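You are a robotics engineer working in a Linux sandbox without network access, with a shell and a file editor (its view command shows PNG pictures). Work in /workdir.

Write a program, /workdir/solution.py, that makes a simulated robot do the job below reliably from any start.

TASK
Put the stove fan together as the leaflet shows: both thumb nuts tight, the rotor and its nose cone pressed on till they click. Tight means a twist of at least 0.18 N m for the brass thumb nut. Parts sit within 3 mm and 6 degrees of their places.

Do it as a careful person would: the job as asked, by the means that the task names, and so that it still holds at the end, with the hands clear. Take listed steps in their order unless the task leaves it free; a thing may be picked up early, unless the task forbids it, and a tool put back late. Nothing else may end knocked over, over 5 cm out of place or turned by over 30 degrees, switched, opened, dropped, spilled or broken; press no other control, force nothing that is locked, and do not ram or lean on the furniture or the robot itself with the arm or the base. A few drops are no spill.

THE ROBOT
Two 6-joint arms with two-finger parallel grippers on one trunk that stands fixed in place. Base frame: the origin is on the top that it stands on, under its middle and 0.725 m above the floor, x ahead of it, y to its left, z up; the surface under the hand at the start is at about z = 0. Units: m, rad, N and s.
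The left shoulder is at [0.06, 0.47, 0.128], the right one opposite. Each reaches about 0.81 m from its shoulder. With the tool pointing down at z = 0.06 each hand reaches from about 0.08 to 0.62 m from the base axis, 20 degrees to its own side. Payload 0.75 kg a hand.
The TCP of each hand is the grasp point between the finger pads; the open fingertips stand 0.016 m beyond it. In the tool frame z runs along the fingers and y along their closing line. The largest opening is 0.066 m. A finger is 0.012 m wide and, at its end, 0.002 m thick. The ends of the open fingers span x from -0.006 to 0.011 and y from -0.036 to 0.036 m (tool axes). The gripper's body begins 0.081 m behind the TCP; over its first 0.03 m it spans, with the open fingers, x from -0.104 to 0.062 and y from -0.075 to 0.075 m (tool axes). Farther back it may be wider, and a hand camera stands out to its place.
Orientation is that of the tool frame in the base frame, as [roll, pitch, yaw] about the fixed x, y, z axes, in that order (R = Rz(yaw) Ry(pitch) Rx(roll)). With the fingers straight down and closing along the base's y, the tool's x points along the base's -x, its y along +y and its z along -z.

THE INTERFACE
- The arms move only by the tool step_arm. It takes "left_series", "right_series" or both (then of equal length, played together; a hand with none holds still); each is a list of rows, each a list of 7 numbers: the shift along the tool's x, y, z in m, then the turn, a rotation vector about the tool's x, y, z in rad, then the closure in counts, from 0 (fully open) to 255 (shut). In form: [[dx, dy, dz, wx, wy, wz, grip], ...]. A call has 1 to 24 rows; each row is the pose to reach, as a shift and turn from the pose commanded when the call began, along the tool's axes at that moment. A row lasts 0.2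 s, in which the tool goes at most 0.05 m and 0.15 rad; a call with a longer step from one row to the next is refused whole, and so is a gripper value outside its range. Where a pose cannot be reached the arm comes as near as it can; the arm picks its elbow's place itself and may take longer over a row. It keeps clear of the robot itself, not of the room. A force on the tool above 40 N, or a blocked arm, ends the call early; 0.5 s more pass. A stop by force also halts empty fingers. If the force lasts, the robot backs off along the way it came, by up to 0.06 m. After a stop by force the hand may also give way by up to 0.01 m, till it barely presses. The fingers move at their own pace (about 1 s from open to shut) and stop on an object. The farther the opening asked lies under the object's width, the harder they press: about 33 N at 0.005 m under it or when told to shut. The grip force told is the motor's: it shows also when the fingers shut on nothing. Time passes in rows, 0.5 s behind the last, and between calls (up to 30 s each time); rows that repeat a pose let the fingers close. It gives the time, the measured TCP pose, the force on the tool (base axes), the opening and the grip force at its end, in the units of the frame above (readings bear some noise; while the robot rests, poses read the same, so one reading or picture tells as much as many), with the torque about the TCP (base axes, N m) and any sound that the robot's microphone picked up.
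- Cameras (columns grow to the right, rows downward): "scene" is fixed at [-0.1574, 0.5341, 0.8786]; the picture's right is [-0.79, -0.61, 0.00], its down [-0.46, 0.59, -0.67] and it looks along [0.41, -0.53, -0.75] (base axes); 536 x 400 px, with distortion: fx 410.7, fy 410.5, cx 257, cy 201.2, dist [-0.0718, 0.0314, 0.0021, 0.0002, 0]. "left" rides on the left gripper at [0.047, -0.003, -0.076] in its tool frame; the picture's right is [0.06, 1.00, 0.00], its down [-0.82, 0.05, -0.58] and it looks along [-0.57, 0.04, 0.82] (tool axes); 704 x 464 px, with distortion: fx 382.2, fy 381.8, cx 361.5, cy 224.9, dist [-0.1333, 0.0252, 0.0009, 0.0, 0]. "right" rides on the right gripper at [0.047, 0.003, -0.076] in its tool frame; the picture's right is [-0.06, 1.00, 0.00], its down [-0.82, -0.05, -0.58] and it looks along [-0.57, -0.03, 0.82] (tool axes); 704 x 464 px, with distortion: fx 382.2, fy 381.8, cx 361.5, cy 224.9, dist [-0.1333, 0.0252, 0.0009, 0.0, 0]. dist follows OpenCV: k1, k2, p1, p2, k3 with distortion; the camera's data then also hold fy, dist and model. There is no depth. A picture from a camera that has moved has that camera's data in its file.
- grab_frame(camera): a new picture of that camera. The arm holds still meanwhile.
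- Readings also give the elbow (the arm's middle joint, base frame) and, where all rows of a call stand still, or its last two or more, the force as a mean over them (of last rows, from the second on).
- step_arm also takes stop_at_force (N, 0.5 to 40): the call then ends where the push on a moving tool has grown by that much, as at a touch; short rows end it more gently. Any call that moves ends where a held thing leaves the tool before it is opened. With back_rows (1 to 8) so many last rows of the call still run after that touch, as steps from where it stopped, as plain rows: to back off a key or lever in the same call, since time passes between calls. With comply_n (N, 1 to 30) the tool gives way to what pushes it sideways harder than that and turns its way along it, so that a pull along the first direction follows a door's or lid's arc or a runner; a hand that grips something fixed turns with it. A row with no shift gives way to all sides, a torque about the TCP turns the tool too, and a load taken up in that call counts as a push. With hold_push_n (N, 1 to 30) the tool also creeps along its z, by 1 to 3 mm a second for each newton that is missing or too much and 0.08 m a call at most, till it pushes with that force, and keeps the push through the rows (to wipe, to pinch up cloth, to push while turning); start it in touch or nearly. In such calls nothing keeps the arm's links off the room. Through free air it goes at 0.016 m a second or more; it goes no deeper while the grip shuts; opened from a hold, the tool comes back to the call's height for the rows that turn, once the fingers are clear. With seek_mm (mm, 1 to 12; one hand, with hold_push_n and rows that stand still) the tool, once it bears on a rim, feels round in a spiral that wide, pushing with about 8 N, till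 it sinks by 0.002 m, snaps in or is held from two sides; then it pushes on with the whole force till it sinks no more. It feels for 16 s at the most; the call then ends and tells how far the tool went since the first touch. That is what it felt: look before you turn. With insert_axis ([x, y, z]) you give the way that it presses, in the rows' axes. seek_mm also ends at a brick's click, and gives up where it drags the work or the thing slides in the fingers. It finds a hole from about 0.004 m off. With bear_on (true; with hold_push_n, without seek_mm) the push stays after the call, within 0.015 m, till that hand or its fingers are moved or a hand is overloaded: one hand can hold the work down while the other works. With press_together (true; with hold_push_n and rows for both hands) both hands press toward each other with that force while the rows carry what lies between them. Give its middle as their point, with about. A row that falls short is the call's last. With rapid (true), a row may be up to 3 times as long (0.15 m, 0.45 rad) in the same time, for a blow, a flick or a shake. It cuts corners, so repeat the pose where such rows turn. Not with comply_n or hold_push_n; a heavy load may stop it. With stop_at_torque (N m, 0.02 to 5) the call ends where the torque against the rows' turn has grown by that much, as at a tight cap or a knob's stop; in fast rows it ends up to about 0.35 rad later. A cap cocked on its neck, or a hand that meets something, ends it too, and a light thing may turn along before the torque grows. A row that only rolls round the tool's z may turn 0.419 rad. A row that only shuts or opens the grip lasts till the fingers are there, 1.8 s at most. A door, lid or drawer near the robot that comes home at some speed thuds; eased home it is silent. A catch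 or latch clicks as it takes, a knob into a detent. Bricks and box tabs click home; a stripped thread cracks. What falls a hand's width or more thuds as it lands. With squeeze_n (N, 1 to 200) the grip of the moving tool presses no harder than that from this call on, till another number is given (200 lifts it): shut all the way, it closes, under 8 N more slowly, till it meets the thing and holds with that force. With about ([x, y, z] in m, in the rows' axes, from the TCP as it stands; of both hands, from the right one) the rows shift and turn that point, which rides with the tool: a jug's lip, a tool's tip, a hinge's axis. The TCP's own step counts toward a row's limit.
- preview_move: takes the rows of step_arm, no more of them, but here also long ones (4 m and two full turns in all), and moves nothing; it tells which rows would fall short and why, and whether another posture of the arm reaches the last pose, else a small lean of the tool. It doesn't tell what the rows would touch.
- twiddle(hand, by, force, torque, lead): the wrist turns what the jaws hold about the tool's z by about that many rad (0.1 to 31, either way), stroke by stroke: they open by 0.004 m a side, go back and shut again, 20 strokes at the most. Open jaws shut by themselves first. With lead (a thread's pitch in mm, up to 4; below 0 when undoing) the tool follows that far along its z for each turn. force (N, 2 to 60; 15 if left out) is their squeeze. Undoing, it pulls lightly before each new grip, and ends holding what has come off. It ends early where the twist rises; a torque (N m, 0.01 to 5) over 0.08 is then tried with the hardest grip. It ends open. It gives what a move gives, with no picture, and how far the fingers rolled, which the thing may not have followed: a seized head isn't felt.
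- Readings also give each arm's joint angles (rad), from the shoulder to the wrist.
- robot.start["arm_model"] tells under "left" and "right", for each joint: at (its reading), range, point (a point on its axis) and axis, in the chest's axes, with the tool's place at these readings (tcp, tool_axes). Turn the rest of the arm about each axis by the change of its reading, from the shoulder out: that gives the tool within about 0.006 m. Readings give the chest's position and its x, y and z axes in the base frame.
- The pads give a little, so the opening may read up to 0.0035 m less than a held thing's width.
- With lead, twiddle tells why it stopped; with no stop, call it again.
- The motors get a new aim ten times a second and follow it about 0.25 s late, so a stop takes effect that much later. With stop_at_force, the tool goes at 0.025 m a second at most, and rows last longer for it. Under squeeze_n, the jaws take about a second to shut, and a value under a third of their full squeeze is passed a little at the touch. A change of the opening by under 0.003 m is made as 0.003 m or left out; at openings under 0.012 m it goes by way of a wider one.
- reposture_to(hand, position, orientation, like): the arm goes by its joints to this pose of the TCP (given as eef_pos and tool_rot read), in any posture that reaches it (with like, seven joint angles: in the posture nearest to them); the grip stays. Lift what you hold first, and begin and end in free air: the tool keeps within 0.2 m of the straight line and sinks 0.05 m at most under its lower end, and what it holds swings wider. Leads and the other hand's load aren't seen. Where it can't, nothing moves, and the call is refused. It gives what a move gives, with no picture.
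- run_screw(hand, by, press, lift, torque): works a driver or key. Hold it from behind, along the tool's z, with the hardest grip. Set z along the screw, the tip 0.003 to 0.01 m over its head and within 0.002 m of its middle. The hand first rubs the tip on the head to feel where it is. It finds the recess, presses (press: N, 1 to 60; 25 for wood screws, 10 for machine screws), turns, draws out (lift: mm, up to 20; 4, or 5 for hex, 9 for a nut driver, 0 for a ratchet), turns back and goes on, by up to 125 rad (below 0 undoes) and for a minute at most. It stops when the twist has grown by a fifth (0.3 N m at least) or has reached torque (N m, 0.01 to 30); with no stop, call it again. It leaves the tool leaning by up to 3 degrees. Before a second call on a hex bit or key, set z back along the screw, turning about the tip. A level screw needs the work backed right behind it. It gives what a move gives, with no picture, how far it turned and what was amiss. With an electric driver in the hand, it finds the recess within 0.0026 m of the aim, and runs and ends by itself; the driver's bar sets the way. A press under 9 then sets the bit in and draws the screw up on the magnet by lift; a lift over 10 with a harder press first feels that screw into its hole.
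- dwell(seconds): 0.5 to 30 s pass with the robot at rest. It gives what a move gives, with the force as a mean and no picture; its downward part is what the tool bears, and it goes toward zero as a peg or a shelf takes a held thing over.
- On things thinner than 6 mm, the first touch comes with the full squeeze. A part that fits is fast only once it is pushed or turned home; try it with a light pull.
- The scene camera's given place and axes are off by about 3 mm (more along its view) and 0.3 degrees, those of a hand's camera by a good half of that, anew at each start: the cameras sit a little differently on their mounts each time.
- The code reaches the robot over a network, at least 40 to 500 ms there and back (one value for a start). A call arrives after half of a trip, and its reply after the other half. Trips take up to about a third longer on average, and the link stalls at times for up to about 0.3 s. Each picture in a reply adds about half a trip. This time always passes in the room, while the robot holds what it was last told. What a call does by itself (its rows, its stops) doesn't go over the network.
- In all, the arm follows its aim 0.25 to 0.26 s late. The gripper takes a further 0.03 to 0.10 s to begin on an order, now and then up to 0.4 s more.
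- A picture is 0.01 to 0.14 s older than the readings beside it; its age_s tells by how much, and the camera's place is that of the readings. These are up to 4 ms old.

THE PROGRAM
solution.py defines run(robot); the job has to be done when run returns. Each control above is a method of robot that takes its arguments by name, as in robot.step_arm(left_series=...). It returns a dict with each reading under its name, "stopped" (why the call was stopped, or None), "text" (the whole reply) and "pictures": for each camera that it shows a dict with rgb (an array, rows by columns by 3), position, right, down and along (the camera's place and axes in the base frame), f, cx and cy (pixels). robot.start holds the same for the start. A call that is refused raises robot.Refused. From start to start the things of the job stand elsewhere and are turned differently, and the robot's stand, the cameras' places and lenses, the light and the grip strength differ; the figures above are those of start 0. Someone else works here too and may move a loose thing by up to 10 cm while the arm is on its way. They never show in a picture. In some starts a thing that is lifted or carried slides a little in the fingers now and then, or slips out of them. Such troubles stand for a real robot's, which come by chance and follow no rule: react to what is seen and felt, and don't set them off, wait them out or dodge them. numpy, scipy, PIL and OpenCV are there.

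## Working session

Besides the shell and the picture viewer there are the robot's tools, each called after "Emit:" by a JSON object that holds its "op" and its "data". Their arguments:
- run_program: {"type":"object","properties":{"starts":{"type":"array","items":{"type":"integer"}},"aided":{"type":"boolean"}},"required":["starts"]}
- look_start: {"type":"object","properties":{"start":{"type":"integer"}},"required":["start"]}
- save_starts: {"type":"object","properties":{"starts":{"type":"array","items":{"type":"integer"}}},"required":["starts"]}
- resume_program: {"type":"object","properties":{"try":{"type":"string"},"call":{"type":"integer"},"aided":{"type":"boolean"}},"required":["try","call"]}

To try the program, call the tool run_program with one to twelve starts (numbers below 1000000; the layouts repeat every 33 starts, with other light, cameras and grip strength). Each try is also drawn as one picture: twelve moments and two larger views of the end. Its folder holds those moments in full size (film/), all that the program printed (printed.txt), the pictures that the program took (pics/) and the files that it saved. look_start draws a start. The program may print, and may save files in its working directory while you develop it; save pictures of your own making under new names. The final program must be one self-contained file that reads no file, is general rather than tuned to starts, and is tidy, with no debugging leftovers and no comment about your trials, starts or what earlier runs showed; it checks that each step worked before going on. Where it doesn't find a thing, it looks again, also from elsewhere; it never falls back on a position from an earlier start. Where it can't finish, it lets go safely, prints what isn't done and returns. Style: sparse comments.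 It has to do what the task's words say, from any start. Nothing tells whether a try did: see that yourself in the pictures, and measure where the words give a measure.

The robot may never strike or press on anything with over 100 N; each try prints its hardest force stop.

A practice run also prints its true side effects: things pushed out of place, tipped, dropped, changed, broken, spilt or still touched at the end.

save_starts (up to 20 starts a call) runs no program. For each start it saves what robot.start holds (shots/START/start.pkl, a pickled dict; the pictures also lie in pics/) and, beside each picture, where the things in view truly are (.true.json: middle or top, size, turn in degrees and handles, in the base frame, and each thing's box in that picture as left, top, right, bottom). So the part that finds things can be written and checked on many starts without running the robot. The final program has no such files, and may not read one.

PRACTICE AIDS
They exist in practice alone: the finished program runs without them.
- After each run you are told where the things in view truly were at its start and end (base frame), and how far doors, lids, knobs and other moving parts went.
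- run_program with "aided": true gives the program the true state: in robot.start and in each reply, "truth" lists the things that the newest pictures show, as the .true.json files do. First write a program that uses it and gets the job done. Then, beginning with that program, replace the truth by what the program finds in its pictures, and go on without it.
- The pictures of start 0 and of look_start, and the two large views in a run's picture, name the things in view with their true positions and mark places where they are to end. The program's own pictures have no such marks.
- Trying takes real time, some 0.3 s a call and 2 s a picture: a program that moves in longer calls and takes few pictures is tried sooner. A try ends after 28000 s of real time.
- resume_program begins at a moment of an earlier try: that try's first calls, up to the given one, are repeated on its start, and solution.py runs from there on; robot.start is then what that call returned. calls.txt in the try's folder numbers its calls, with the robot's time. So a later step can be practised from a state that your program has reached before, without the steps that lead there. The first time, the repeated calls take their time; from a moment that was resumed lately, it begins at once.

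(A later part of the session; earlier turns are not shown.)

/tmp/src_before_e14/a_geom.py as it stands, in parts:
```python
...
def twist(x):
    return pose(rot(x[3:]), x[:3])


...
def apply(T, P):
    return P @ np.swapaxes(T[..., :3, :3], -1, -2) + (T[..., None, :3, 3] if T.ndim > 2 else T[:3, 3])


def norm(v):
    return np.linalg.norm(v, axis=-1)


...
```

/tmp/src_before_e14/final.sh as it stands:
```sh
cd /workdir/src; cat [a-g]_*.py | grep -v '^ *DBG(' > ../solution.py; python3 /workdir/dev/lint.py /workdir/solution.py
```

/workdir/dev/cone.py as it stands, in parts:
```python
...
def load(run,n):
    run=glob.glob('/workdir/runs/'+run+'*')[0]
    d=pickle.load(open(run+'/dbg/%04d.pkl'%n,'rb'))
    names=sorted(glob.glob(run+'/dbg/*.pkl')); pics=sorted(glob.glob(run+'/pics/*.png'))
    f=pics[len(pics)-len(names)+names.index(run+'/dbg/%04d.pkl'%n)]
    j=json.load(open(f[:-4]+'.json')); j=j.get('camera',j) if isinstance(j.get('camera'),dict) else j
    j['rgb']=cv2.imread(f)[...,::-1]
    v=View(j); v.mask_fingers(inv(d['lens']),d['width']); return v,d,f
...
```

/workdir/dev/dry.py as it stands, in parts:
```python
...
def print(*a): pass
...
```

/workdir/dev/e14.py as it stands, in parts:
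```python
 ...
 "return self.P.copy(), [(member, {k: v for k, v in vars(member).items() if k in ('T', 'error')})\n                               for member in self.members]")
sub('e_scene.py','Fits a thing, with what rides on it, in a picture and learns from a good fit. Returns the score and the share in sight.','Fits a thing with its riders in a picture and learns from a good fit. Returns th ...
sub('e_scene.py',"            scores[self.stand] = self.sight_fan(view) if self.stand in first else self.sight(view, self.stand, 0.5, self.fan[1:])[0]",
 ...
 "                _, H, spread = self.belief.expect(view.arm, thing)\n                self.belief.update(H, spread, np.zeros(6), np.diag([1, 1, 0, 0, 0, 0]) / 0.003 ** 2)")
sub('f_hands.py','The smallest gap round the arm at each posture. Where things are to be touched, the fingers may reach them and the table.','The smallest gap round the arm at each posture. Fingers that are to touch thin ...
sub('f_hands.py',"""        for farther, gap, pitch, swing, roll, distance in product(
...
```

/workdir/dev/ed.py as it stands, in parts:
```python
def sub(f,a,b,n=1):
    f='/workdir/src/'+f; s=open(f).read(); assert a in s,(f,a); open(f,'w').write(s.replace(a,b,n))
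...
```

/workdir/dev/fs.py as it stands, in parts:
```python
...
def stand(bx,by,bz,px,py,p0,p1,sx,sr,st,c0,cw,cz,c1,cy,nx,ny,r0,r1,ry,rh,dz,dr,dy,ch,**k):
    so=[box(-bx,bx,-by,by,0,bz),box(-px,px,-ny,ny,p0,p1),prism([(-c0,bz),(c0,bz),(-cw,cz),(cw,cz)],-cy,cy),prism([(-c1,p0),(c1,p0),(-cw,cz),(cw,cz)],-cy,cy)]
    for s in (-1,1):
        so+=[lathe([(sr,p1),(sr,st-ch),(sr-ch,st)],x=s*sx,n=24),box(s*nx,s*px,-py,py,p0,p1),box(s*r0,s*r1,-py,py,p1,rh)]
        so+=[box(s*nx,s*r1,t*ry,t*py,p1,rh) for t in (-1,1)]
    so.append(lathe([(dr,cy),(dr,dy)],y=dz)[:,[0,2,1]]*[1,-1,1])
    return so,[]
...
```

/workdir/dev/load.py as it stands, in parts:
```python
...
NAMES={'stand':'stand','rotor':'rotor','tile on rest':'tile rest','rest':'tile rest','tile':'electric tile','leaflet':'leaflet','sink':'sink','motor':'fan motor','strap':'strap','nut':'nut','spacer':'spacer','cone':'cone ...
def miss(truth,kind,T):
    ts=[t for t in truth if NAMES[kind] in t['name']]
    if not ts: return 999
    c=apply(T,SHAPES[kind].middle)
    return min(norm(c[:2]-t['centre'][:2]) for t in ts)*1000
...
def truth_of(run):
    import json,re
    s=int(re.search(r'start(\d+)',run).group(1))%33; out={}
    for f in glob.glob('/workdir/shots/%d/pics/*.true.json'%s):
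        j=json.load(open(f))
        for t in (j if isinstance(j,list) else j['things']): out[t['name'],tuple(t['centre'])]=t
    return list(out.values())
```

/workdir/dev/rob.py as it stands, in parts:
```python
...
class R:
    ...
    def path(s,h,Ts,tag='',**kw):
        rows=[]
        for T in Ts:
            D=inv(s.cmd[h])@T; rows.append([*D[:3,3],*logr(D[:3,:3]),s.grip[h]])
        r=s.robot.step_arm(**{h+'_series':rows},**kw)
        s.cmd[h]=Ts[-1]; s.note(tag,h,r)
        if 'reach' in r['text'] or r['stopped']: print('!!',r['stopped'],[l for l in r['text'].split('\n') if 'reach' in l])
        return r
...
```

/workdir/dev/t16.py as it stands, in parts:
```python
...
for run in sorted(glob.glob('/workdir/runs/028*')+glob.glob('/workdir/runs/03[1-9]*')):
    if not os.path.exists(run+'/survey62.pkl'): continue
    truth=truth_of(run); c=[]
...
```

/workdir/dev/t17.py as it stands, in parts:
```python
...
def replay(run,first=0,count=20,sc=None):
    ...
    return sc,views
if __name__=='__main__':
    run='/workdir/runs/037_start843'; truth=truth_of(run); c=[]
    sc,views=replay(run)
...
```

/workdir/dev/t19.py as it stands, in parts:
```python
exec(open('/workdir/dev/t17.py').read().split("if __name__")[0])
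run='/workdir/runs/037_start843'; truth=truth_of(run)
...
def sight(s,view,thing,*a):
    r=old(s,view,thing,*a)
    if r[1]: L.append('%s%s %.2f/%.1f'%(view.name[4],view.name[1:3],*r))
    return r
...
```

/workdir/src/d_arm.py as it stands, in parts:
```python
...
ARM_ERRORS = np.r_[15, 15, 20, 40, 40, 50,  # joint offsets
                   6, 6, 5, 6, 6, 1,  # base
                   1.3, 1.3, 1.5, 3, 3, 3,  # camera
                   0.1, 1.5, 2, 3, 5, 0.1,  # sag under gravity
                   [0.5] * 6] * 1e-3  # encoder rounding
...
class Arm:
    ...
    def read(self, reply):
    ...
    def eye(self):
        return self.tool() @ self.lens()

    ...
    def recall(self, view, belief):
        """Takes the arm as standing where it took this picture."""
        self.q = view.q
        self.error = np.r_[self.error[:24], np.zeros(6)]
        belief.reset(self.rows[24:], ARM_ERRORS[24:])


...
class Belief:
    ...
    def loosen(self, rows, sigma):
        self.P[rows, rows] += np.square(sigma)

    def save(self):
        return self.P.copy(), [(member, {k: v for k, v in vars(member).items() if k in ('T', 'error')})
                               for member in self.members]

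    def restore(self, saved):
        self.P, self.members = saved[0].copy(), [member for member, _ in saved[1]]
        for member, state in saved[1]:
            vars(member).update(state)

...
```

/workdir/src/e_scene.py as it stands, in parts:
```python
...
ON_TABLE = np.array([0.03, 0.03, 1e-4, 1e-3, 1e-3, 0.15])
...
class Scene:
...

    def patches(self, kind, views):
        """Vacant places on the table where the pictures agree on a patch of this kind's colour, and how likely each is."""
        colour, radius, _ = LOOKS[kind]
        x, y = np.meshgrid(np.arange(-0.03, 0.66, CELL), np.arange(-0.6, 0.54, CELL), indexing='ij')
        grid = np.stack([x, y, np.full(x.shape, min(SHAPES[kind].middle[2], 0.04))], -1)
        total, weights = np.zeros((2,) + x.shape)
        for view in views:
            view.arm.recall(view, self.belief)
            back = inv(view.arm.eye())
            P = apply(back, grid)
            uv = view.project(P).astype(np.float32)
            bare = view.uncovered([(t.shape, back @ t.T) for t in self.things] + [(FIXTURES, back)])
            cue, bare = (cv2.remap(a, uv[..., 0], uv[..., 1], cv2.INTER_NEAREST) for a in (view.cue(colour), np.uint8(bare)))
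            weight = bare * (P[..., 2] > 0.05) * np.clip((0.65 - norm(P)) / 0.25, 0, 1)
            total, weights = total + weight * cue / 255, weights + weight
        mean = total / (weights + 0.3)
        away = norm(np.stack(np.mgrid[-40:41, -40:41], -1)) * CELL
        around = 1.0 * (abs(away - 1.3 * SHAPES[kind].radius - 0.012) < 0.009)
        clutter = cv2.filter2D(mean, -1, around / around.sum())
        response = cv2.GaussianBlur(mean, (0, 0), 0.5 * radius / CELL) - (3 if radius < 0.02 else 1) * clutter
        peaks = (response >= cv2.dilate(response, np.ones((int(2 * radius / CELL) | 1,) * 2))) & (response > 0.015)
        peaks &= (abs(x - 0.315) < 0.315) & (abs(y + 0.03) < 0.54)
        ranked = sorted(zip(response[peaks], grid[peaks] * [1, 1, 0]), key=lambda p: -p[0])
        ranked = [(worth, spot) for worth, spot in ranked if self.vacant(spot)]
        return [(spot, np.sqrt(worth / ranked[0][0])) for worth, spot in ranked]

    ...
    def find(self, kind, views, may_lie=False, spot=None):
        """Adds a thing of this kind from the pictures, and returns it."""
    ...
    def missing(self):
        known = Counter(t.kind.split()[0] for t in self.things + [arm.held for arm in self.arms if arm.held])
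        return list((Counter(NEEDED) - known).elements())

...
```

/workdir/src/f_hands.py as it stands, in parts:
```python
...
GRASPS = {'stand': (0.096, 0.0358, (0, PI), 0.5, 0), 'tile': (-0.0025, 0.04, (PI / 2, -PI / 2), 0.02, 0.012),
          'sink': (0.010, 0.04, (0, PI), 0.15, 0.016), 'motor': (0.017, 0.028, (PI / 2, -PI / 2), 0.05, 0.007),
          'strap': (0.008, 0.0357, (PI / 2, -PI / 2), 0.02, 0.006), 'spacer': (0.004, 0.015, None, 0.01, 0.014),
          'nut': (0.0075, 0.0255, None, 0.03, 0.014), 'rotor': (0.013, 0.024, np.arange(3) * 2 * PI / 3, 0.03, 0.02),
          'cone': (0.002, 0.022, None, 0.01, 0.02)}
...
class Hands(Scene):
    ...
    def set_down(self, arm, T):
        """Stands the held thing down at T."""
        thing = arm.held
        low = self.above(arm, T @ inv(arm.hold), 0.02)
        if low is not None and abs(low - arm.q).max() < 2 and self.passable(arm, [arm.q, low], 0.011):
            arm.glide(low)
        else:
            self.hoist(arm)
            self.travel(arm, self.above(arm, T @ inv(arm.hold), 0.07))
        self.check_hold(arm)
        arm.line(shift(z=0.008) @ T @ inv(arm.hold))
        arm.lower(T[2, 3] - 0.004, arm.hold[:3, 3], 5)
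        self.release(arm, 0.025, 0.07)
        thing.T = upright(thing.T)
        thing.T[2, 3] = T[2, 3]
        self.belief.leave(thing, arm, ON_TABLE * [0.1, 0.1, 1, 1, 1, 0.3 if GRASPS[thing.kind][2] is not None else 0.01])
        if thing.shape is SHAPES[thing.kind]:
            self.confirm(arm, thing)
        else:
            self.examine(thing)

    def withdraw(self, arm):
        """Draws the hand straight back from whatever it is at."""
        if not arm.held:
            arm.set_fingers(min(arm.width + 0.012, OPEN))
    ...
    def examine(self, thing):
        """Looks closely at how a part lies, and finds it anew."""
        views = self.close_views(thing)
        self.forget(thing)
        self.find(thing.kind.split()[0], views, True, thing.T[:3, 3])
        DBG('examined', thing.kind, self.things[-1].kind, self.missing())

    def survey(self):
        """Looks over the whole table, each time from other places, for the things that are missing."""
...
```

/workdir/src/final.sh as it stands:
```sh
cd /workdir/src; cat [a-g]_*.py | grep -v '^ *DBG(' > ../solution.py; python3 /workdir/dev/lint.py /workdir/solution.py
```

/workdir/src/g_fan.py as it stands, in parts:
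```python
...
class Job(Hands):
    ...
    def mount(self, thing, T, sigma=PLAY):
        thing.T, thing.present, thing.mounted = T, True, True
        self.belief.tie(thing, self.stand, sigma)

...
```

```bash
cd /workdir/dev; export OMP_NUM_THREADS=1 OPENBLAS_NUM_THREADS=1; cat > t20.py <<'EOF'
exec(open('/workdir/dev/t17.py').read().split("if __name__")[0])
def DBG(*a): pass
def reconsider(self,views,k=0.3):
    for arm in self.arms: self.belief.loosen(arm.rows,k*ARM_ERRORS)
    things=[t for t in self.things if t.kind!='leaflet']
    for t in things: self.belief.loosen(t.rows,k/0.3*ON_TABLE*[0.1,0.1,0,0,0,0.1*(GRASPS.get(t.kind,[0,0,0])[2] is not None)])
    R=[]
    for view in views:
        view.arm.recall(view,self.belief)
        R+=[self.sight(view,t,0.5)+(view.arm.side,) for t in things]
    R=np.array(R); return tuple((R[m,0]*R[m,1]).sum()/R[m,1].sum() for m in (R[:,2]>0,R[:,2]<0))
def quality(sc,views):
    b=sc.belief.save(); r=reconsider(sc,views,0); sc.belief.restore(b); return r
def shape_err(sc,truth):
    A=[];B=[]
    for t in sc.things:
        ts=[u['centre'][:2] for u in truth if NAMES[t.kind] in u['name']]; c=apply(t.T,t.shape.middle)[:2]
        if t.kind not in('leaflet','rotor') and ts and min(norm(np.array(ts)-c))<0.04: A.append(c); B.append(min(ts,key=lambda u:norm(u-c)))
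    A=(np.array(A)-np.mean(A,0))@[1,1j]; B=(np.array(B)-np.mean(B,0))@[1,1j]; r=np.vdot(A,B); return np.sqrt(np.mean(abs(A*r/abs(r)-B)**2))*1e3
def trial(name,sc,views,truth):
    for k in sc.missing(): sc.find(k,views)
    out='%s %s %.2f %.2f e%.1f m%.0f'%(name,sc.missing(),*quality(sc,views),shape_err(sc,truth),miss(truth,'stand',sc.stand.T))
    for i in range(2):
        reconsider(sc,views[::-1] if i%2==0 else views); out+=' | %.2f %.2f e%.1f m%.0f'%(*quality(sc,views),shape_err(sc,truth),miss(truth,'stand',sc.stand.T))
    print(out,flush=True)
if sys.argv[1]=='mc':
    run='/workdir/runs/037_start843'; truth=truth_of(run)
    for seed in (4,7,0,9,5,3):
        sc,views=replay(run); rng=np.random.default_rng(seed)
        for v in views: v.q=v.q+rng.normal(0,4e-4,6)
        for a in sc.arms: a.mount=a.mount@twist(rng.normal(0,1,6)*np.repeat([1e-4,7e-4],3))
        trial(seed,sc,views,truth)
else:
    for run in sorted(glob.glob('/workdir/runs/03[45]*')):
        st,sc,views=survey(run,'survey62.pkl'); trial(run[-7:],sc,views,truth_of(run))
EOF
(timeout 570 python t20.py mc > /tmp/a.txt 2>&1 & timeout 570 python t20.py all > /tmp/b.txt 2>&1; wait); cat /tmp/a.txt /tmp/b.txt
```

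```text
4 ['nut', 'cone'] 0.78 0.53 e1.3 m9 | 0.80 0.81 e1.3 m8 | 0.80 0.81 e1.0 m7
7 ['nut'] 0.66 0.52 e2.2 m8 | 0.76 0.75 e1.1 m9 | 0.75 0.74 e2.2 m9
0 [] 0.70 0.58 e1.1 m5 | 0.76 0.78 e1.3 m5 | 0.75 0.75 e2.1 m5
9 [] 0.68 0.57 e1.3 m4 | 0.76 0.77 e1.4 m5 | 0.75 0.75 e2.1 m4
5 [] 0.70 0.69 e1.1 m16 | 0.76 0.78 e1.2 m16 | 0.75 0.75 e2.2 m16
3 [] 0.76 0.77 e1.3 m20 | 0.76 0.78 e1.1 m19 | 0.75 0.75 e2.1 m19
start36 [] 0.81 0.81 e0.5 m10 | 0.81 0.81 e0.5 m11 | 0.77 0.81 e3.2 m10
start43 [] 0.77 0.77 e0.9 m1 | 0.77 0.78 e1.0 m2 | 0.78 0.78 e1.4 m3
start55 [] 0.81 0.79 e0.5 m6 | 0.82 0.79 e0.6 m6 | 0.80 0.78 e1.8 m5
start56 [] 0.76 0.73 e1.2 m13 | 0.76 0.73 e1.2 m13 | 0.75 0.72 e1.9 m14
start59 [] 0.81 0.87 e0.9 m4 | 0.80 0.87 e1.0 m5 | 0.81 0.87 e0.8 m5
start66 [] 0.82 0.83 e0.8 m8 | 0.82 0.83 e1.1 m8 | 0.82 0.82 e1.0 m9
start70 [] 0.84 0.75 e0.7 m6 | 0.84 0.75 e0.9 m7 | 0.80 0.61 e2.4 m8
start33 [] 0.71 0.83 e1.1 m2 | 0.74 0.83 e1.7 m3 | 0.76 0.83 e1.6 m4
start60 [] 0.83 0.77 e0.7 m4 | 0.84 0.77 e1.0 m4 | 0.81 0.73 e3.0 m4
start61 [] 0.85 0.80 e0.8 m3 | 0.85 0.80 e1.0 m3 | 0.83 0.80 e1.1 m3
start62 [] 0.75 0.80 e1.2 m8 | 0.75 0.80 e1.7 m8 | 0.75 0.80 e1.6 m8
start63 [] 0.77 0.78 e0.7 m7 | 0.79 0.80 e0.8 m8 | 0.80 0.80 e0.8 m9
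start64 [] 0.84 0.83 e0.6 m5 | 0.84 0.83 e0.8 m6 | 0.84 0.83 e0.6 m6
start65 [] 0.84 0.77 e0.6 m4 | 0.82 0.75 e4.7 m3 | 0.82 0.76 e1.8 m3
```

```bash
cd /workdir/dev; export OMP_NUM_THREADS=1 OPENBLAS_NUM_THREADS=1; cat > e15.py <<'EOF'
from ed import sub
sub('e_scene.py','''    def patches(self, kind, views):''','''    def reconsider(self, views):
        """Goes through the pictures anew with less trust in the first fits, and keeps the outcome if it fits clearly better."""
        things, before, tries = [t for t in self.things if t.kind != 'leaflet'], self.belief.save(), []
        for doubt, order in (0, 1), (0.3, -1), (0.3, 1), (0.6, -1):
            for arm in self.arms:
                self.belief.loosen(arm.rows, doubt * ARM_ERRORS)
            for thing in things:
                self.belief.loosen(thing.rows, doubt * ON_TABLE * [0.3, 0.3, 0, 0, 0, 0.2])
            results = [(0, 1)]
            for view in views[::order]:
                view.arm.recall(view, self.belief)
                results += [self.sight(view, t, 0.5) for t in things if norm((t.T - view.arm.eye())[:3, 3]) < 0.5]
            score, share = np.array(results).T
            tries.append((score @ share / share.sum() + 0.04 * (doubt == 0), self.belief.save() if doubt else before))
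            self.belief.restore(before)
        DBG('reconsidered', [round(t[0], 2) for t in tries])
        self.belief.restore(max(tries, key=lambda t: t[0])[1])
        for arm in self.arms:
            arm.read(arm.reply)

    def patches(self, kind, views):''')
sub('f_hands.py','''                self.examine(thing)

    def free_spots''','''                self.examine(thing)
        if not again:
            self.reconsider(views)

    def free_spots''')
EOF
python e15.py; python - <<'EOF'
s=open('/workdir/dev/t20.py').read()
a=s.index("    for i in range(2):"); b=s.index("    print(out")
s=s[:a]+"    t0=time.time(); sc.reconsider(views); out+=' | %s %.0fs %.2f %.2f e%.1f'%(np.array(TR[-1])*100,time.time()-t0,*quality(sc,views),shape_err(sc,truth))\n    for k in sc.missing(): sc.find(k,views)\n    out+=' %s'%sc.missing()\n"+s[b:]
s=s.replace("def DBG(*a): pass","TR=[]\ndef DBG(*a):\n    if a[0]=='reconsidered': TR.append(a[1])")
open('/workdir/dev/t21.py','w').write(s)
EOF
(timeout 570 python t21.py mc > /tmp/a.txt 2>&1 & timeout 570 python t21.py all > /tmp/b.txt 2>&1; wait); cat /tmp/a.txt /tmp/b.txt
```

```text
4 ['nut', 'cone'] 0.78 0.53 e1.3 m9 | [73. 74. 71. 79.] 3s 0.80 0.81 e1.0 []
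7 ['nut'] 0.66 0.52 e2.2 m8 | [68. 72. 67. 74.] 3s 0.76 0.77 e1.0 []
0 [] 0.70 0.58 e1.1 m5 | [72. 72. 67. 76.] 3s 0.76 0.78 e1.1 []
9 [] 0.68 0.57 e1.3 m4 | [71. 71. 68. 75.] 4s 0.76 0.78 e1.0 []
5 [] 0.70 0.69 e1.1 m16 | [74. 76. 73. 76.] 4s 0.76 0.78 e1.1 []
3 [] 0.76 0.77 e1.3 m20 | [80. 76. 74. 76.] 3s 0.76 0.77 e1.3 []
start36 [] 0.81 0.81 e0.5 m10 | [84. 80. 76. 80.] 4s 0.81 0.81 e0.5 []
start43 [] 0.77 0.77 e0.9 m1 | [80. 76. 76. 76.] 3s 0.77 0.77 e0.9 []
start55 [] 0.81 0.79 e0.5 m6 | [84. 80. 80. 80.] 4s 0.81 0.79 e0.5 []
start56 [] 0.76 0.73 e1.2 m13 | [76. 72. 72. 72.] 4s 0.76 0.73 e1.2 []
start59 [] 0.81 0.87 e0.9 m4 | [86. 83. 82. 82.] 3s 0.81 0.87 e0.9 []
start66 [] 0.82 0.83 e0.8 m8 | [85. 81. 81. 81.] 3s 0.82 0.83 e0.8 []
start70 [] 0.84 0.75 e0.7 m6 | [82. 78. 76. 78.] 3s 0.84 0.75 e0.7 []
start33 [] 0.71 0.83 e1.1 m2 | [79. 77. 78. 78.] 3s 0.71 0.83 e1.1 []
start60 [] 0.83 0.77 e0.7 m4 | [82. 78. 78. 78.] 4s 0.83 0.77 e0.7 []
start61 [] 0.85 0.80 e0.8 m3 | [85. 81. 79. 81.] 4s 0.85 0.80 e0.8 []
start62 [] 0.75 0.80 e1.2 m8 | [80. 75. 76. 75.] 3s 0.75 0.80 e1.2 []
start63 [] 0.77 0.78 e0.7 m7 | [80. 76. 76. 75.] 3s 0.77 0.78 e0.7 []
start64 [] 0.84 0.83 e0.6 m5 | [87. 83. 83. 83.] 4s 0.84 0.83 e0.6 []
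start65 [] 0.84 0.77 e0.6 m4 | [83. 77. 79. 77.] 3s 0.84 0.77 e0.6 []
```

```bash
cd /workdir/src; sh final.sh; cp ../solution.py ../dev/final_v2.py; diff ../dev/final_v1.py ../solution.py | grep -c '^[<>]'
```

```text
attr never read tightened_to 1928
2148 lines; longest 130 ; over 130: []
[]
21
```

Emit:
{"op": "run_program", "data": {"starts": [843,2001,2113,2219,2325,2431,2537]}}

```text
start 843: the program ran to its end; ended at 2407 s after 1368 calls; force stops 0; side effects: none; picture: runs/039_start843/film.png
truly, at the start (base frame, m): stove fan stand middle [0.443, -0.099, 0.087], turned 176.0 degrees; thermoelectric tile middle [0.143, 0.337, 0.016], turned -114.0 degrees; finned heat sink middle [0.248, 0.178, 0.028], turned 106.0 degrees; fan motor middle [0.355, 0.168, 0.014], turned -69.0 degrees; motor strap middle [0.284, 0.357, 0.009], turned -69.0 degrees; steel spacer middle [0.321, 0.266, 0.007], turned 107.0 degrees; steel spacer middle [0.281, -0.236, 0.007], turned -169.0 degrees; brass thumb nut middle [0.458, -0.273, 0.008], turned 96.0 degrees; brass thumb nut middle [0.33, -0.365, 0.008], turned 164.0 degrees; three-vaned rotor middle [0.067, -0.191, 0.016], turned -83.0 degrees; nose cone middle [0.273, -0.016, 0.01], turned 144.0 degrees; leaflet middle [0.543, 0.277, 0.118], turned -91.0 degrees; tile rest middle [0.143, 0.337, 0.007], turned -114.0 degrees
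truly, at the end (base frame, m): stove fan stand middle [0.176, -0.014, 0.087], turned -5.0 degrees; thermoelectric tile middle [0.177, -0.014, 0.11], turned 85.0 degrees; finned heat sink middle [0.177, -0.014, 0.14], turned 175.0 degrees; fan motor middle [0.175, -0.027, 0.147], turned -6.0 degrees; motor strap middle [0.177, -0.013, 0.155], turned 175.0 degrees; steel spacer middle [0.213, -0.017, 0.157], turned 150.0 degrees; steel spacer middle [0.141, -0.011, 0.157], turned -168.0 degrees; brass thumb nut middle [0.14, -0.011, 0.172], turned -160.0 degrees; brass thumb nut middle [0.212, -0.016, 0.172], turned 155.0 degrees; three-vaned rotor middle [0.168, -0.056, 0.159], turned -6.0 degrees; nose cone middle [0.17, -0.076, 0.146], turned -5.0 degrees; fountain cover middle [0.245, -0.62, 0.013], turned -90.0 degrees; tile rest middle [0.143, 0.337, 0.007], turned -114.0 degrees; leaflet middle [0.543, 0.277, 0.118], turned -91.0 degrees; new fountain filter middle [0.06, -0.7, 0.014], turned -90.0 degrees
Trouble while fitting the tile: the tile is not where it was
Trouble while fitting the tile: the tile is cocked in its pocket
The stove fan is put together: rotor and cone clicked, and the thumb nuts bore 0.39 and 0.32 N m at the wrist.

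start 2001: the program ran to its end; ended at 1878 s after 1178 calls; force stops 0; side effects: none; picture: runs/039_start2001/film.png
truly, at the start (base frame, m): stove fan stand middle [0.366, 0.031, 0.087], turned -83.0 degrees; thermoelectric tile middle [0.279, 0.312, 0.016], turned -98.0 degrees; finned heat sink middle [0.136, 0.159, 0.028], turned -9.0 degrees; fan motor middle [0.362, 0.24, 0.014], turned -88.0 degrees; motor strap middle [0.358, 0.32, 0.009], turned -97.0 degrees; steel spacer middle [0.406, 0.331, 0.007], turned -134.0 degrees; steel spacer middle [0.412, 0.158, 0.007], turned -113.0 degrees; brass thumb nut middle [0.217, -0.011, 0.008], turned -67.0 degrees; brass thumb nut middle [0.439, -0.104, 0.008], turned 146.0 degrees; three-vaned rotor middle [0.197, -0.153, 0.016], turned 26.0 degrees; nose cone middle [0.31, -0.285, 0.01], turned 102.0 degrees; tile rest middle [0.279, 0.312, 0.007], turned -98.0 degrees; leaflet middle [0.563, 0.188, 0.118], turned -88.0 degrees
truly, at the end (base frame, m): stove fan stand middle [0.181, -0.015, 0.087], turned -2.0 degrees; thermoelectric tile middle [0.182, -0.015, 0.11], turned -92.0 degrees; finned heat sink middle [0.181, -0.016, 0.14], turned -2.0 degrees; fan motor middle [0.18, -0.029, 0.147], turned -2.0 degrees; motor strap middle [0.181, -0.016, 0.155], turned 178.0 degrees; steel spacer middle [0.217, -0.017, 0.157], turned -135.0 degrees; steel spacer middle [0.145, -0.014, 0.157], turned -116.0 degrees; brass thumb nut middle [0.217, -0.016, 0.172], turned -30.0 degrees; brass thumb nut middle [0.145, -0.014, 0.172], turned -15.0 degrees; three-vaned rotor middle [0.191, -0.059, 0.143], turned 173.0 degrees; nose cone middle [0.178, -0.078, 0.146], turned 0.0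 degrees; fountain cover middle [0.245, -0.57, 0.013], turned -90.0 degrees; tile rest middle [0.279, 0.312, 0.007], turned -98.0 degrees; leaflet middle [0.389, -0.82, 0.096], turned -90.0 degrees
Trouble while pressing the rotor on: the rotor is not where it was
The stove fan is put together: rotor and cone clicked, and the thumb nuts bore 0.33 and 0.37 N m at the wrist.

start 2113: the program ran to its end; ended at 2080 s after 1331 calls; force stops 0; side effects: none; picture: runs/039_start2113/film.png
truly, at the start (base frame, m): stove fan stand middle [0.174, 0.022, 0.087], turned 133.0 degrees; thermoelectric tile middle [0.263, 0.341, 0.016], turned -90.0 degrees; finned heat sink middle [0.148, 0.18, 0.028], turned 177.0 degrees; fan motor middle [0.301, 0.242, 0.014], turned -120.0 degrees; motor strap middle [0.37, 0.31, 0.009], turned 12.0 degrees; steel spacer middle [0.408, -0.021, 0.007], turned -61.0 degrees; steel spacer middle [0.252, -0.191, 0.007], turned 150.0 degrees; brass thumb nut middle [0.39, 0.064, 0.008], turned 14.0 degrees; brass thumb nut middle [0.121, -0.237, 0.008], turned -26.0 degrees; three-vaned rotor middle [0.505, -0.251, 0.016], turned -14.0 degrees; nose cone middle [0.15, -0.096, 0.01], turned -118.0 degrees; leaflet middle [0.562, 0.2, 0.118], turned -91.0 degrees; tile rest middle [0.263, 0.341, 0.007], turned -90.0 degrees
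truly, at the end (base frame, m): stove fan stand middle [0.181, -0.017, 0.087], turned -6.0 degrees; thermoelectric tile middle [0.181, -0.018, 0.11], turned -96.0 degrees; finned heat sink middle [0.181, -0.018, 0.14], turned 174.0 degrees; fan motor middle [0.179, -0.031, 0.147], turned -7.0 degrees; motor strap middle [0.181, -0.018, 0.155], turned -6.0 degrees; steel spacer middle [0.145, -0.015, 0.157], turned -98.0 degrees; steel spacer middle [0.217, -0.022, 0.157], turned 82.0 degrees; brass thumb nut middle [0.145, -0.014, 0.172], turned 87.0 degrees; brass thumb nut middle [0.217, -0.021, 0.172], turned -82.0 degrees; three-vaned rotor middle [0.188, -0.062, 0.144], turned 168.0 degrees; fountain cover middle [0.245, -0.57, 0.013], turned -90.0 degrees; tile rest middle [0.262, 0.34, 0.007], turned -90.0 degrees; new fountain filter middle [0.06, -0.65, 0.014], turned -90.0 degrees; leaflet middle [0.389, -0.82, 0.096], turned -90.0 degrees; cat fountain basin middle [0.13, -0.82, 0.054], turned -90.0 degrees
Trouble while fitting the motor: the motor is cocked in its pocket
The stove fan is put together: rotor and cone clicked, and the thumb nuts bore 0.35 and 0.37 N m at the wrist.

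start 2219: the program ran to its end; ended at 2153 s after 1278 calls; force stops 0; side effects: none; picture: runs/039_start2219/film.png
truly, at the start (base frame, m): stove fan stand middle [0.343, -0.068, 0.087], turned -155.0 degrees; thermoelectric tile middle [0.344, 0.257, 0.016], turned -122.0 degrees; finned heat sink middle [0.208, 0.144, 0.028], turned -140.0 degrees; fan motor middle [0.368, 0.146, 0.014], turned -95.0 degrees; motor strap middle [0.239, 0.399, 0.009], turned 41.0 degrees; steel spacer middle [0.27, 0.029, 0.007], turned 49.0 degrees; steel spacer middle [0.337, 0.059, 0.007], turned -51.0 degrees; brass thumb nut middle [0.329, 0.1, 0.008], turned -93.0 degrees; brass thumb nut middle [0.266, -0.202, 0.008], turned -126.0 degrees; three-vaned rotor middle [0.142, -0.04, 0.016], turned -84.0 degrees; nose cone middle [0.489, -0.072, 0.01], turned -64.0 degrees; tile rest middle [0.344, 0.257, 0.007], turned -122.0 degrees; leaflet middle [0.553, 0.191, 0.118], turned -90.0 degrees
truly, at the end (base frame, m): stove fan stand middle [0.176, -0.018, 0.087], turned -4.0 degrees; thermoelectric tile middle [0.176, -0.018, 0.11], turned -94.0 degrees; finned heat sink middle [0.176, -0.019, 0.14], turned 176.0 degrees; fan motor middle [0.175, -0.032, 0.147], turned -3.0 degrees; motor strap middle [0.176, -0.019, 0.155], turned -4.0 degrees; steel spacer middle [0.212, -0.021, 0.157], turned 106.0 degrees; steel spacer middle [0.14, -0.016, 0.157], turned -117.0 degrees; brass thumb nut middle [0.14, -0.016, 0.172], turned -26.0 degrees; brass thumb nut middle [0.212, -0.02, 0.172], turned 170.0 degrees; three-vaned rotor middle [0.166, -0.061, 0.136], turned 178.0 degrees; nose cone middle [0.173, -0.081, 0.146], turned 174.0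 degrees; fountain cover middle [0.245, -0.62, 0.013], turned -90.0 degrees; tile rest middle [0.344, 0.258, 0.007], turned -122.0 degrees
Trouble while fitting the sink: the sink slipped out of the fingers
The stove fan is put together: rotor and cone clicked, and the thumb nuts bore 0.41 and 0.32 N m at the wrist.

start 2325: the program ran to its end; ended at 2041 s after 1159 calls; force stops 0; side effects: none; picture: runs/039_start2325/film.png
truly, at the start (base frame, m): stove fan stand middle [0.21, -0.003, 0.087], turned -95.0 degrees; thermoelectric tile middle [0.244, 0.299, 0.016], turned -58.0 degrees; finned heat sink middle [0.155, 0.17, 0.028], turned -3.0 degrees; fan motor middle [0.303, 0.086, 0.014], turned -113.0 degrees; motor strap middle [0.378, 0.226, 0.009], turned -78.0 degrees; steel spacer middle [0.505, -0.158, 0.007], turned -83.0 degrees; steel spacer middle [0.245, -0.329, 0.007], turned 167.0 degrees; brass thumb nut middle [0.566, -0.16, 0.008], turned -29.0 degrees; brass thumb nut middle [0.172, -0.186, 0.008], turned 5.0 degrees; three-vaned rotor middle [0.451, -0.412, 0.016], turned 176.0 degrees; nose cone middle [0.375, -0.21, 0.01], turned -35.0 degrees; leaflet middle [0.55, 0.196, 0.118], turned -86.0 degrees; tile rest middle [0.244, 0.299, 0.007], turned -58.0 degrees
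truly, at the end (base frame, m): stove fan stand middle [0.194, -0.009, 0.087], turned -3.0 degrees; thermoelectric tile middle [0.194, -0.009, 0.11], turned -93.0 degrees; finned heat sink middle [0.194, -0.01, 0.14], turned -3.0 degrees; fan motor middle [0.193, -0.023, 0.147], turned -3.0 degrees; motor strap middle [0.194, -0.009, 0.155], turned 177.0 degrees; steel spacer middle [0.159, -0.007, 0.157], turned -86.0 degrees; steel spacer middle [0.23, -0.011, 0.157], turned 133.0 degrees; brass thumb nut middle [0.158, -0.007, 0.172], turned -154.0 degrees; brass thumb nut middle [0.23, -0.011, 0.172], turned -49.0 degrees; three-vaned rotor middle [0.187, -0.052, 0.158], turned -4.0 degrees; fountain cover middle [0.245, -0.62, 0.013], turned -90.0 degrees; tile rest middle [0.243, 0.3, 0.007], turned -58.0 degrees; new fountain filter middle [0.06, -0.7, 0.014], turned -90.0 degrees; leaflet middle [0.55, 0.196, 0.118], turned -86.0 degrees
The stove fan is put together: rotor and cone clicked, and the thumb nuts bore 0.34 and 0.36 N m at the wrist.

start 2431: the program ran to its end; ended at 1991 s after 1145 calls; force stops 0; side effects: none; picture: runs/039_start2431/film.png
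truly, at the start (base frame, m): stove fan stand middle [0.26, -0.02, 0.087], turned -90.0 degrees; thermoelectric tile middle [0.167, 0.229, 0.016], turned -96.0 degrees; finned heat sink middle [0.264, 0.15, 0.028], turned -102.0 degrees; fan motor middle [0.369, 0.234, 0.014], turned -114.0 degrees; motor strap middle [0.135, 0.055, 0.009], turned 91.0 degrees; steel spacer middle [0.378, -0.091, 0.007], turned 171.0 degrees; steel spacer middle [0.365, 0.019, 0.007], turned 105.0 degrees; brass thumb nut middle [0.176, -0.142, 0.008], turned 16.0 degrees; brass thumb nut middle [0.487, -0.082, 0.008], turned -97.0 degrees; three-vaned rotor middle [0.267, -0.34, 0.016], turned -80.0 degrees; nose cone middle [0.186, -0.081, 0.01], turned -90.0 degrees; leaflet middle [0.551, 0.178, 0.118], turned -93.0 degrees; tile rest middle [0.167, 0.229, 0.007], turned -96.0 degrees
truly, at the end (base frame, m): stove fan stand middle [0.18, -0.012, 0.087], turned -5.0 degrees; thermoelectric tile middle [0.181, -0.012, 0.11], turned -95.0 degrees; finned heat sink middle [0.181, -0.013, 0.14], turned 175.0 degrees; fan motor middle [0.179, -0.026, 0.147], turned -5.0 degrees; motor strap middle [0.181, -0.012, 0.155], turned -5.0 degrees; steel spacer middle [0.216, -0.016, 0.157], turned 80.0 degrees; steel spacer middle [0.145, -0.009, 0.157], turned 128.0 degrees; brass thumb nut middle [0.216, -0.016, 0.172], turned 140.0 degrees; brass thumb nut middle [0.144, -0.009, 0.172], turned -125.0 degrees; three-vaned rotor middle [0.167, -0.055, 0.137], turned 176.0 degrees; nose cone middle [0.174, -0.075, 0.146], turned 174.0 degrees; fountain cover middle [0.245, -0.62, 0.013], turned -90.0 degrees; tile rest middle [0.167, 0.229, 0.007], turned -96.0 degrees; new fountain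 filter middle [0.06, -0.7, 0.014], turned -90.0 degrees
The stove fan is put together: rotor and cone clicked, and the thumb nuts bore 0.32 and 0.34 N m at the wrist.

start 2537: the program ran to its end; ended at 2948 s after 1856 calls; force stops 0; side effects: none; picture: runs/039_start2537/film.png
truly, at the start (base frame, m): stove fan stand middle [0.329, 0.035, 0.087], turned 111.0 degrees; thermoelectric tile middle [0.21, 0.328, 0.016], turned -102.0 degrees; finned heat sink middle [0.148, 0.086, 0.028], turned -125.0 degrees; fan motor middle [0.323, 0.198, 0.014], turned -108.0 degrees; motor strap middle [0.336, 0.339, 0.009], turned -124.0 degrees; steel spacer middle [0.234, 0.214, 0.007], turned 81.0 degrees; steel spacer middle [0.487, -0.205, 0.007], turned 111.0 degrees; brass thumb nut middle [0.559, -0.086, 0.008], turned 25.0 degrees; brass thumb nut middle [0.402, -0.437, 0.008], turned -150.0 degrees; three-vaned rotor middle [0.283, -0.214, 0.016], turned 125.0 degrees; nose cone middle [0.498, -0.363, 0.01], turned -1.0 degrees; leaflet middle [0.565, 0.162, 0.118], turned -91.0 degrees; tile rest middle [0.21, 0.328, 0.007], turned -102.0 degrees
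truly, at the end (base frame, m): stove fan stand middle [0.192, -0.017, 0.087], turned -6.0 degrees; finned heat sink middle [0.192, -0.018, 0.14], turned 174.0 degrees; fan motor middle [0.191, -0.031, 0.147], turned -6.0 degrees; motor strap middle [0.193, -0.018, 0.155], turned 174.0 degrees; steel spacer middle [0.228, -0.021, 0.157], turned 112.0 degrees; steel spacer middle [0.157, -0.014, 0.157], turned 67.0 degrees; brass thumb nut middle [0.156, -0.013, 0.172], turned -151.0 degrees; brass thumb nut middle [0.228, -0.021, 0.172], turned -95.0 degrees; three-vaned rotor middle [0.229, -0.125, 0.021], turned 138.0 degrees; nose cone middle [0.498, -0.363, 0.01], turned -1.0 degrees; fountain cover middle [0.245, -0.62, 0.013], turned -90.0 degrees; tile rest middle [0.21, 0.329, 0.007], turned -102.0 degrees
Trouble while pressing the rotor on: the rotor is not where it was
Trouble while finding the rotor: the rotor is nowhere to be seen
Trouble while finding the rotor: the rotor is nowhere to be seen
Trouble while finding the rotor: the rotor is nowhere to be seen
Trouble while finding the rotor: the rotor is nowhere to be seen
Trouble while finding the rotor: the rotor is nowhere to be seen
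Trouble while pressing the rotor on: the rotor is not where it was
Trouble while finding the rotor: the rotor is nowhere to be seen
Not done: finding the rotor, pressing the rotor on, pressing the cone on
```

```bash
cd /workdir; python - <<'EOF'
import cv2,glob,numpy as np,os,json
fs=sorted(glob.glob('runs/039_start2537/pics/*t.png'),key=lambda p:int(os.path.basename(p).split('_')[0]))
out=[]
for f in fs:
    n=int(os.path.basename(f).split('_')[0]); j=json.load(open(f[:-3]+'json'))
    if 1000<n<1420: out.append('%d%s(%d,%d,%d)'%(n,os.path.basename(f).split('_')[1][0],*[round(100*x) for x in j['position']]))
print(' '.join(out))
EOF
```

```text
1001l(9,15,25) 1004l(9,15,25) 1007l(9,15,25) 1012l(9,15,25) 1017r(19,0,31) 1023l(19,17,26) 1026l(19,17,26) 1027r(19,0,27) 1039l(19,17,26) 1041l(19,17,26) 1042r(18,2,27) 1053l(19,17,26) 1058l(19,17,26) 1064r(21,-21,18) 1066r(21,-17,18) 1072r(30,-25,18) 1074r(30,-25,15) 1080r(30,-25,10) 1087r(21,-21,18) 1090l(19,15,9) 1092l(19,12,9) 1095l(19,10,9) 1097r(21,-21,18) 1099r(21,-18,18) 1101r(21,-17,18) 1103r(21,-16,18) 1105l(19,9,9) 1106r(21,-16,18) 1108l(19,9,9) 1109r(21,-16,18) 1128l(19,10,9) 1129r(21,-16,18) 1132l(19,10,9) 1133r(21,-17,17) 1136r(22,-17,17) 1138r(22,-16,17) 1147l(19,9,9) 1148r(22,-16,17) 1151l(19,9,9) 1152r(22,-16,17) 1167l(19,10,9) 1168r(22,-15,17) 1183l(19,10,9) 1184r(22,-15,17) 1187l(19,10,9) 1188r(22,-17,17) 1191r(22,-17,17) 1193r(22,-16,17) 1206l(19,9,9) 1207r(22,-16,17) 1209l(19,9,9) 1210r(22,-16,17) 1227l(19,10,9) 1228r(22,-16,17) 1231l(20,10,9) 1232r(22,-17,17) 1235r(22,-17,17) 1237r(22,-17,17) 1250l(20,9,9) 1251r(22,-17,17) 1253l(20,9,9) 1254r(22,-17,17) 1273l(19,9,9) 1274r(22,-16,17) 1291l(20,10,9) 1292r(22,-15,17) 1295l(20,10,9) 1296r(21,-18,17) 1299r(21,-17,17) 1301r(21,-17,17) 1314l(20,9,9) 1315r(21,-17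,17) 1317l(20,9,9) 1318r(21,-17,17) 1320l(20,9,9) 1321r(21,-17,17) 1342l(20,9,10) 1343r(21,-16,17) 1360l(20,9,9) 1361r(21,-16,17) 1377l(20,9,9) 1378r(21,-16,17) 1383r(20,-20,16) 1384r(20,-20,16) 1398l(37,45,36) 1401l(34,28,36) 1404l(37,24,34) 1407l(37,17,35) 1410l(24,16,37) 1413l(14,13,34) 1416l(8,30,37) 1419l(21,36,36)
```

```bash
cd /workdir; python - <<'EOF'
import cv2,glob,numpy as np
ims=[]
for n in (1080,1103,1168,1292,1343,1378,1383,1377,1105):
    p=glob.glob('runs/039_start2537/pics/%d_*t.png'%n)[0]; im=cv2.resize(cv2.imread(p)[::-1,::-1],(480,316)); cv2.putText(im,str(n),(5,20),0,0.7,(0,255,255),2); ims.append(im)
cv2.imwrite('view/m6.png',np.vstack([np.hstack(ims[i:i+3]) for i in (0,3,6)]))
EOF
```

```text
(no output)
```

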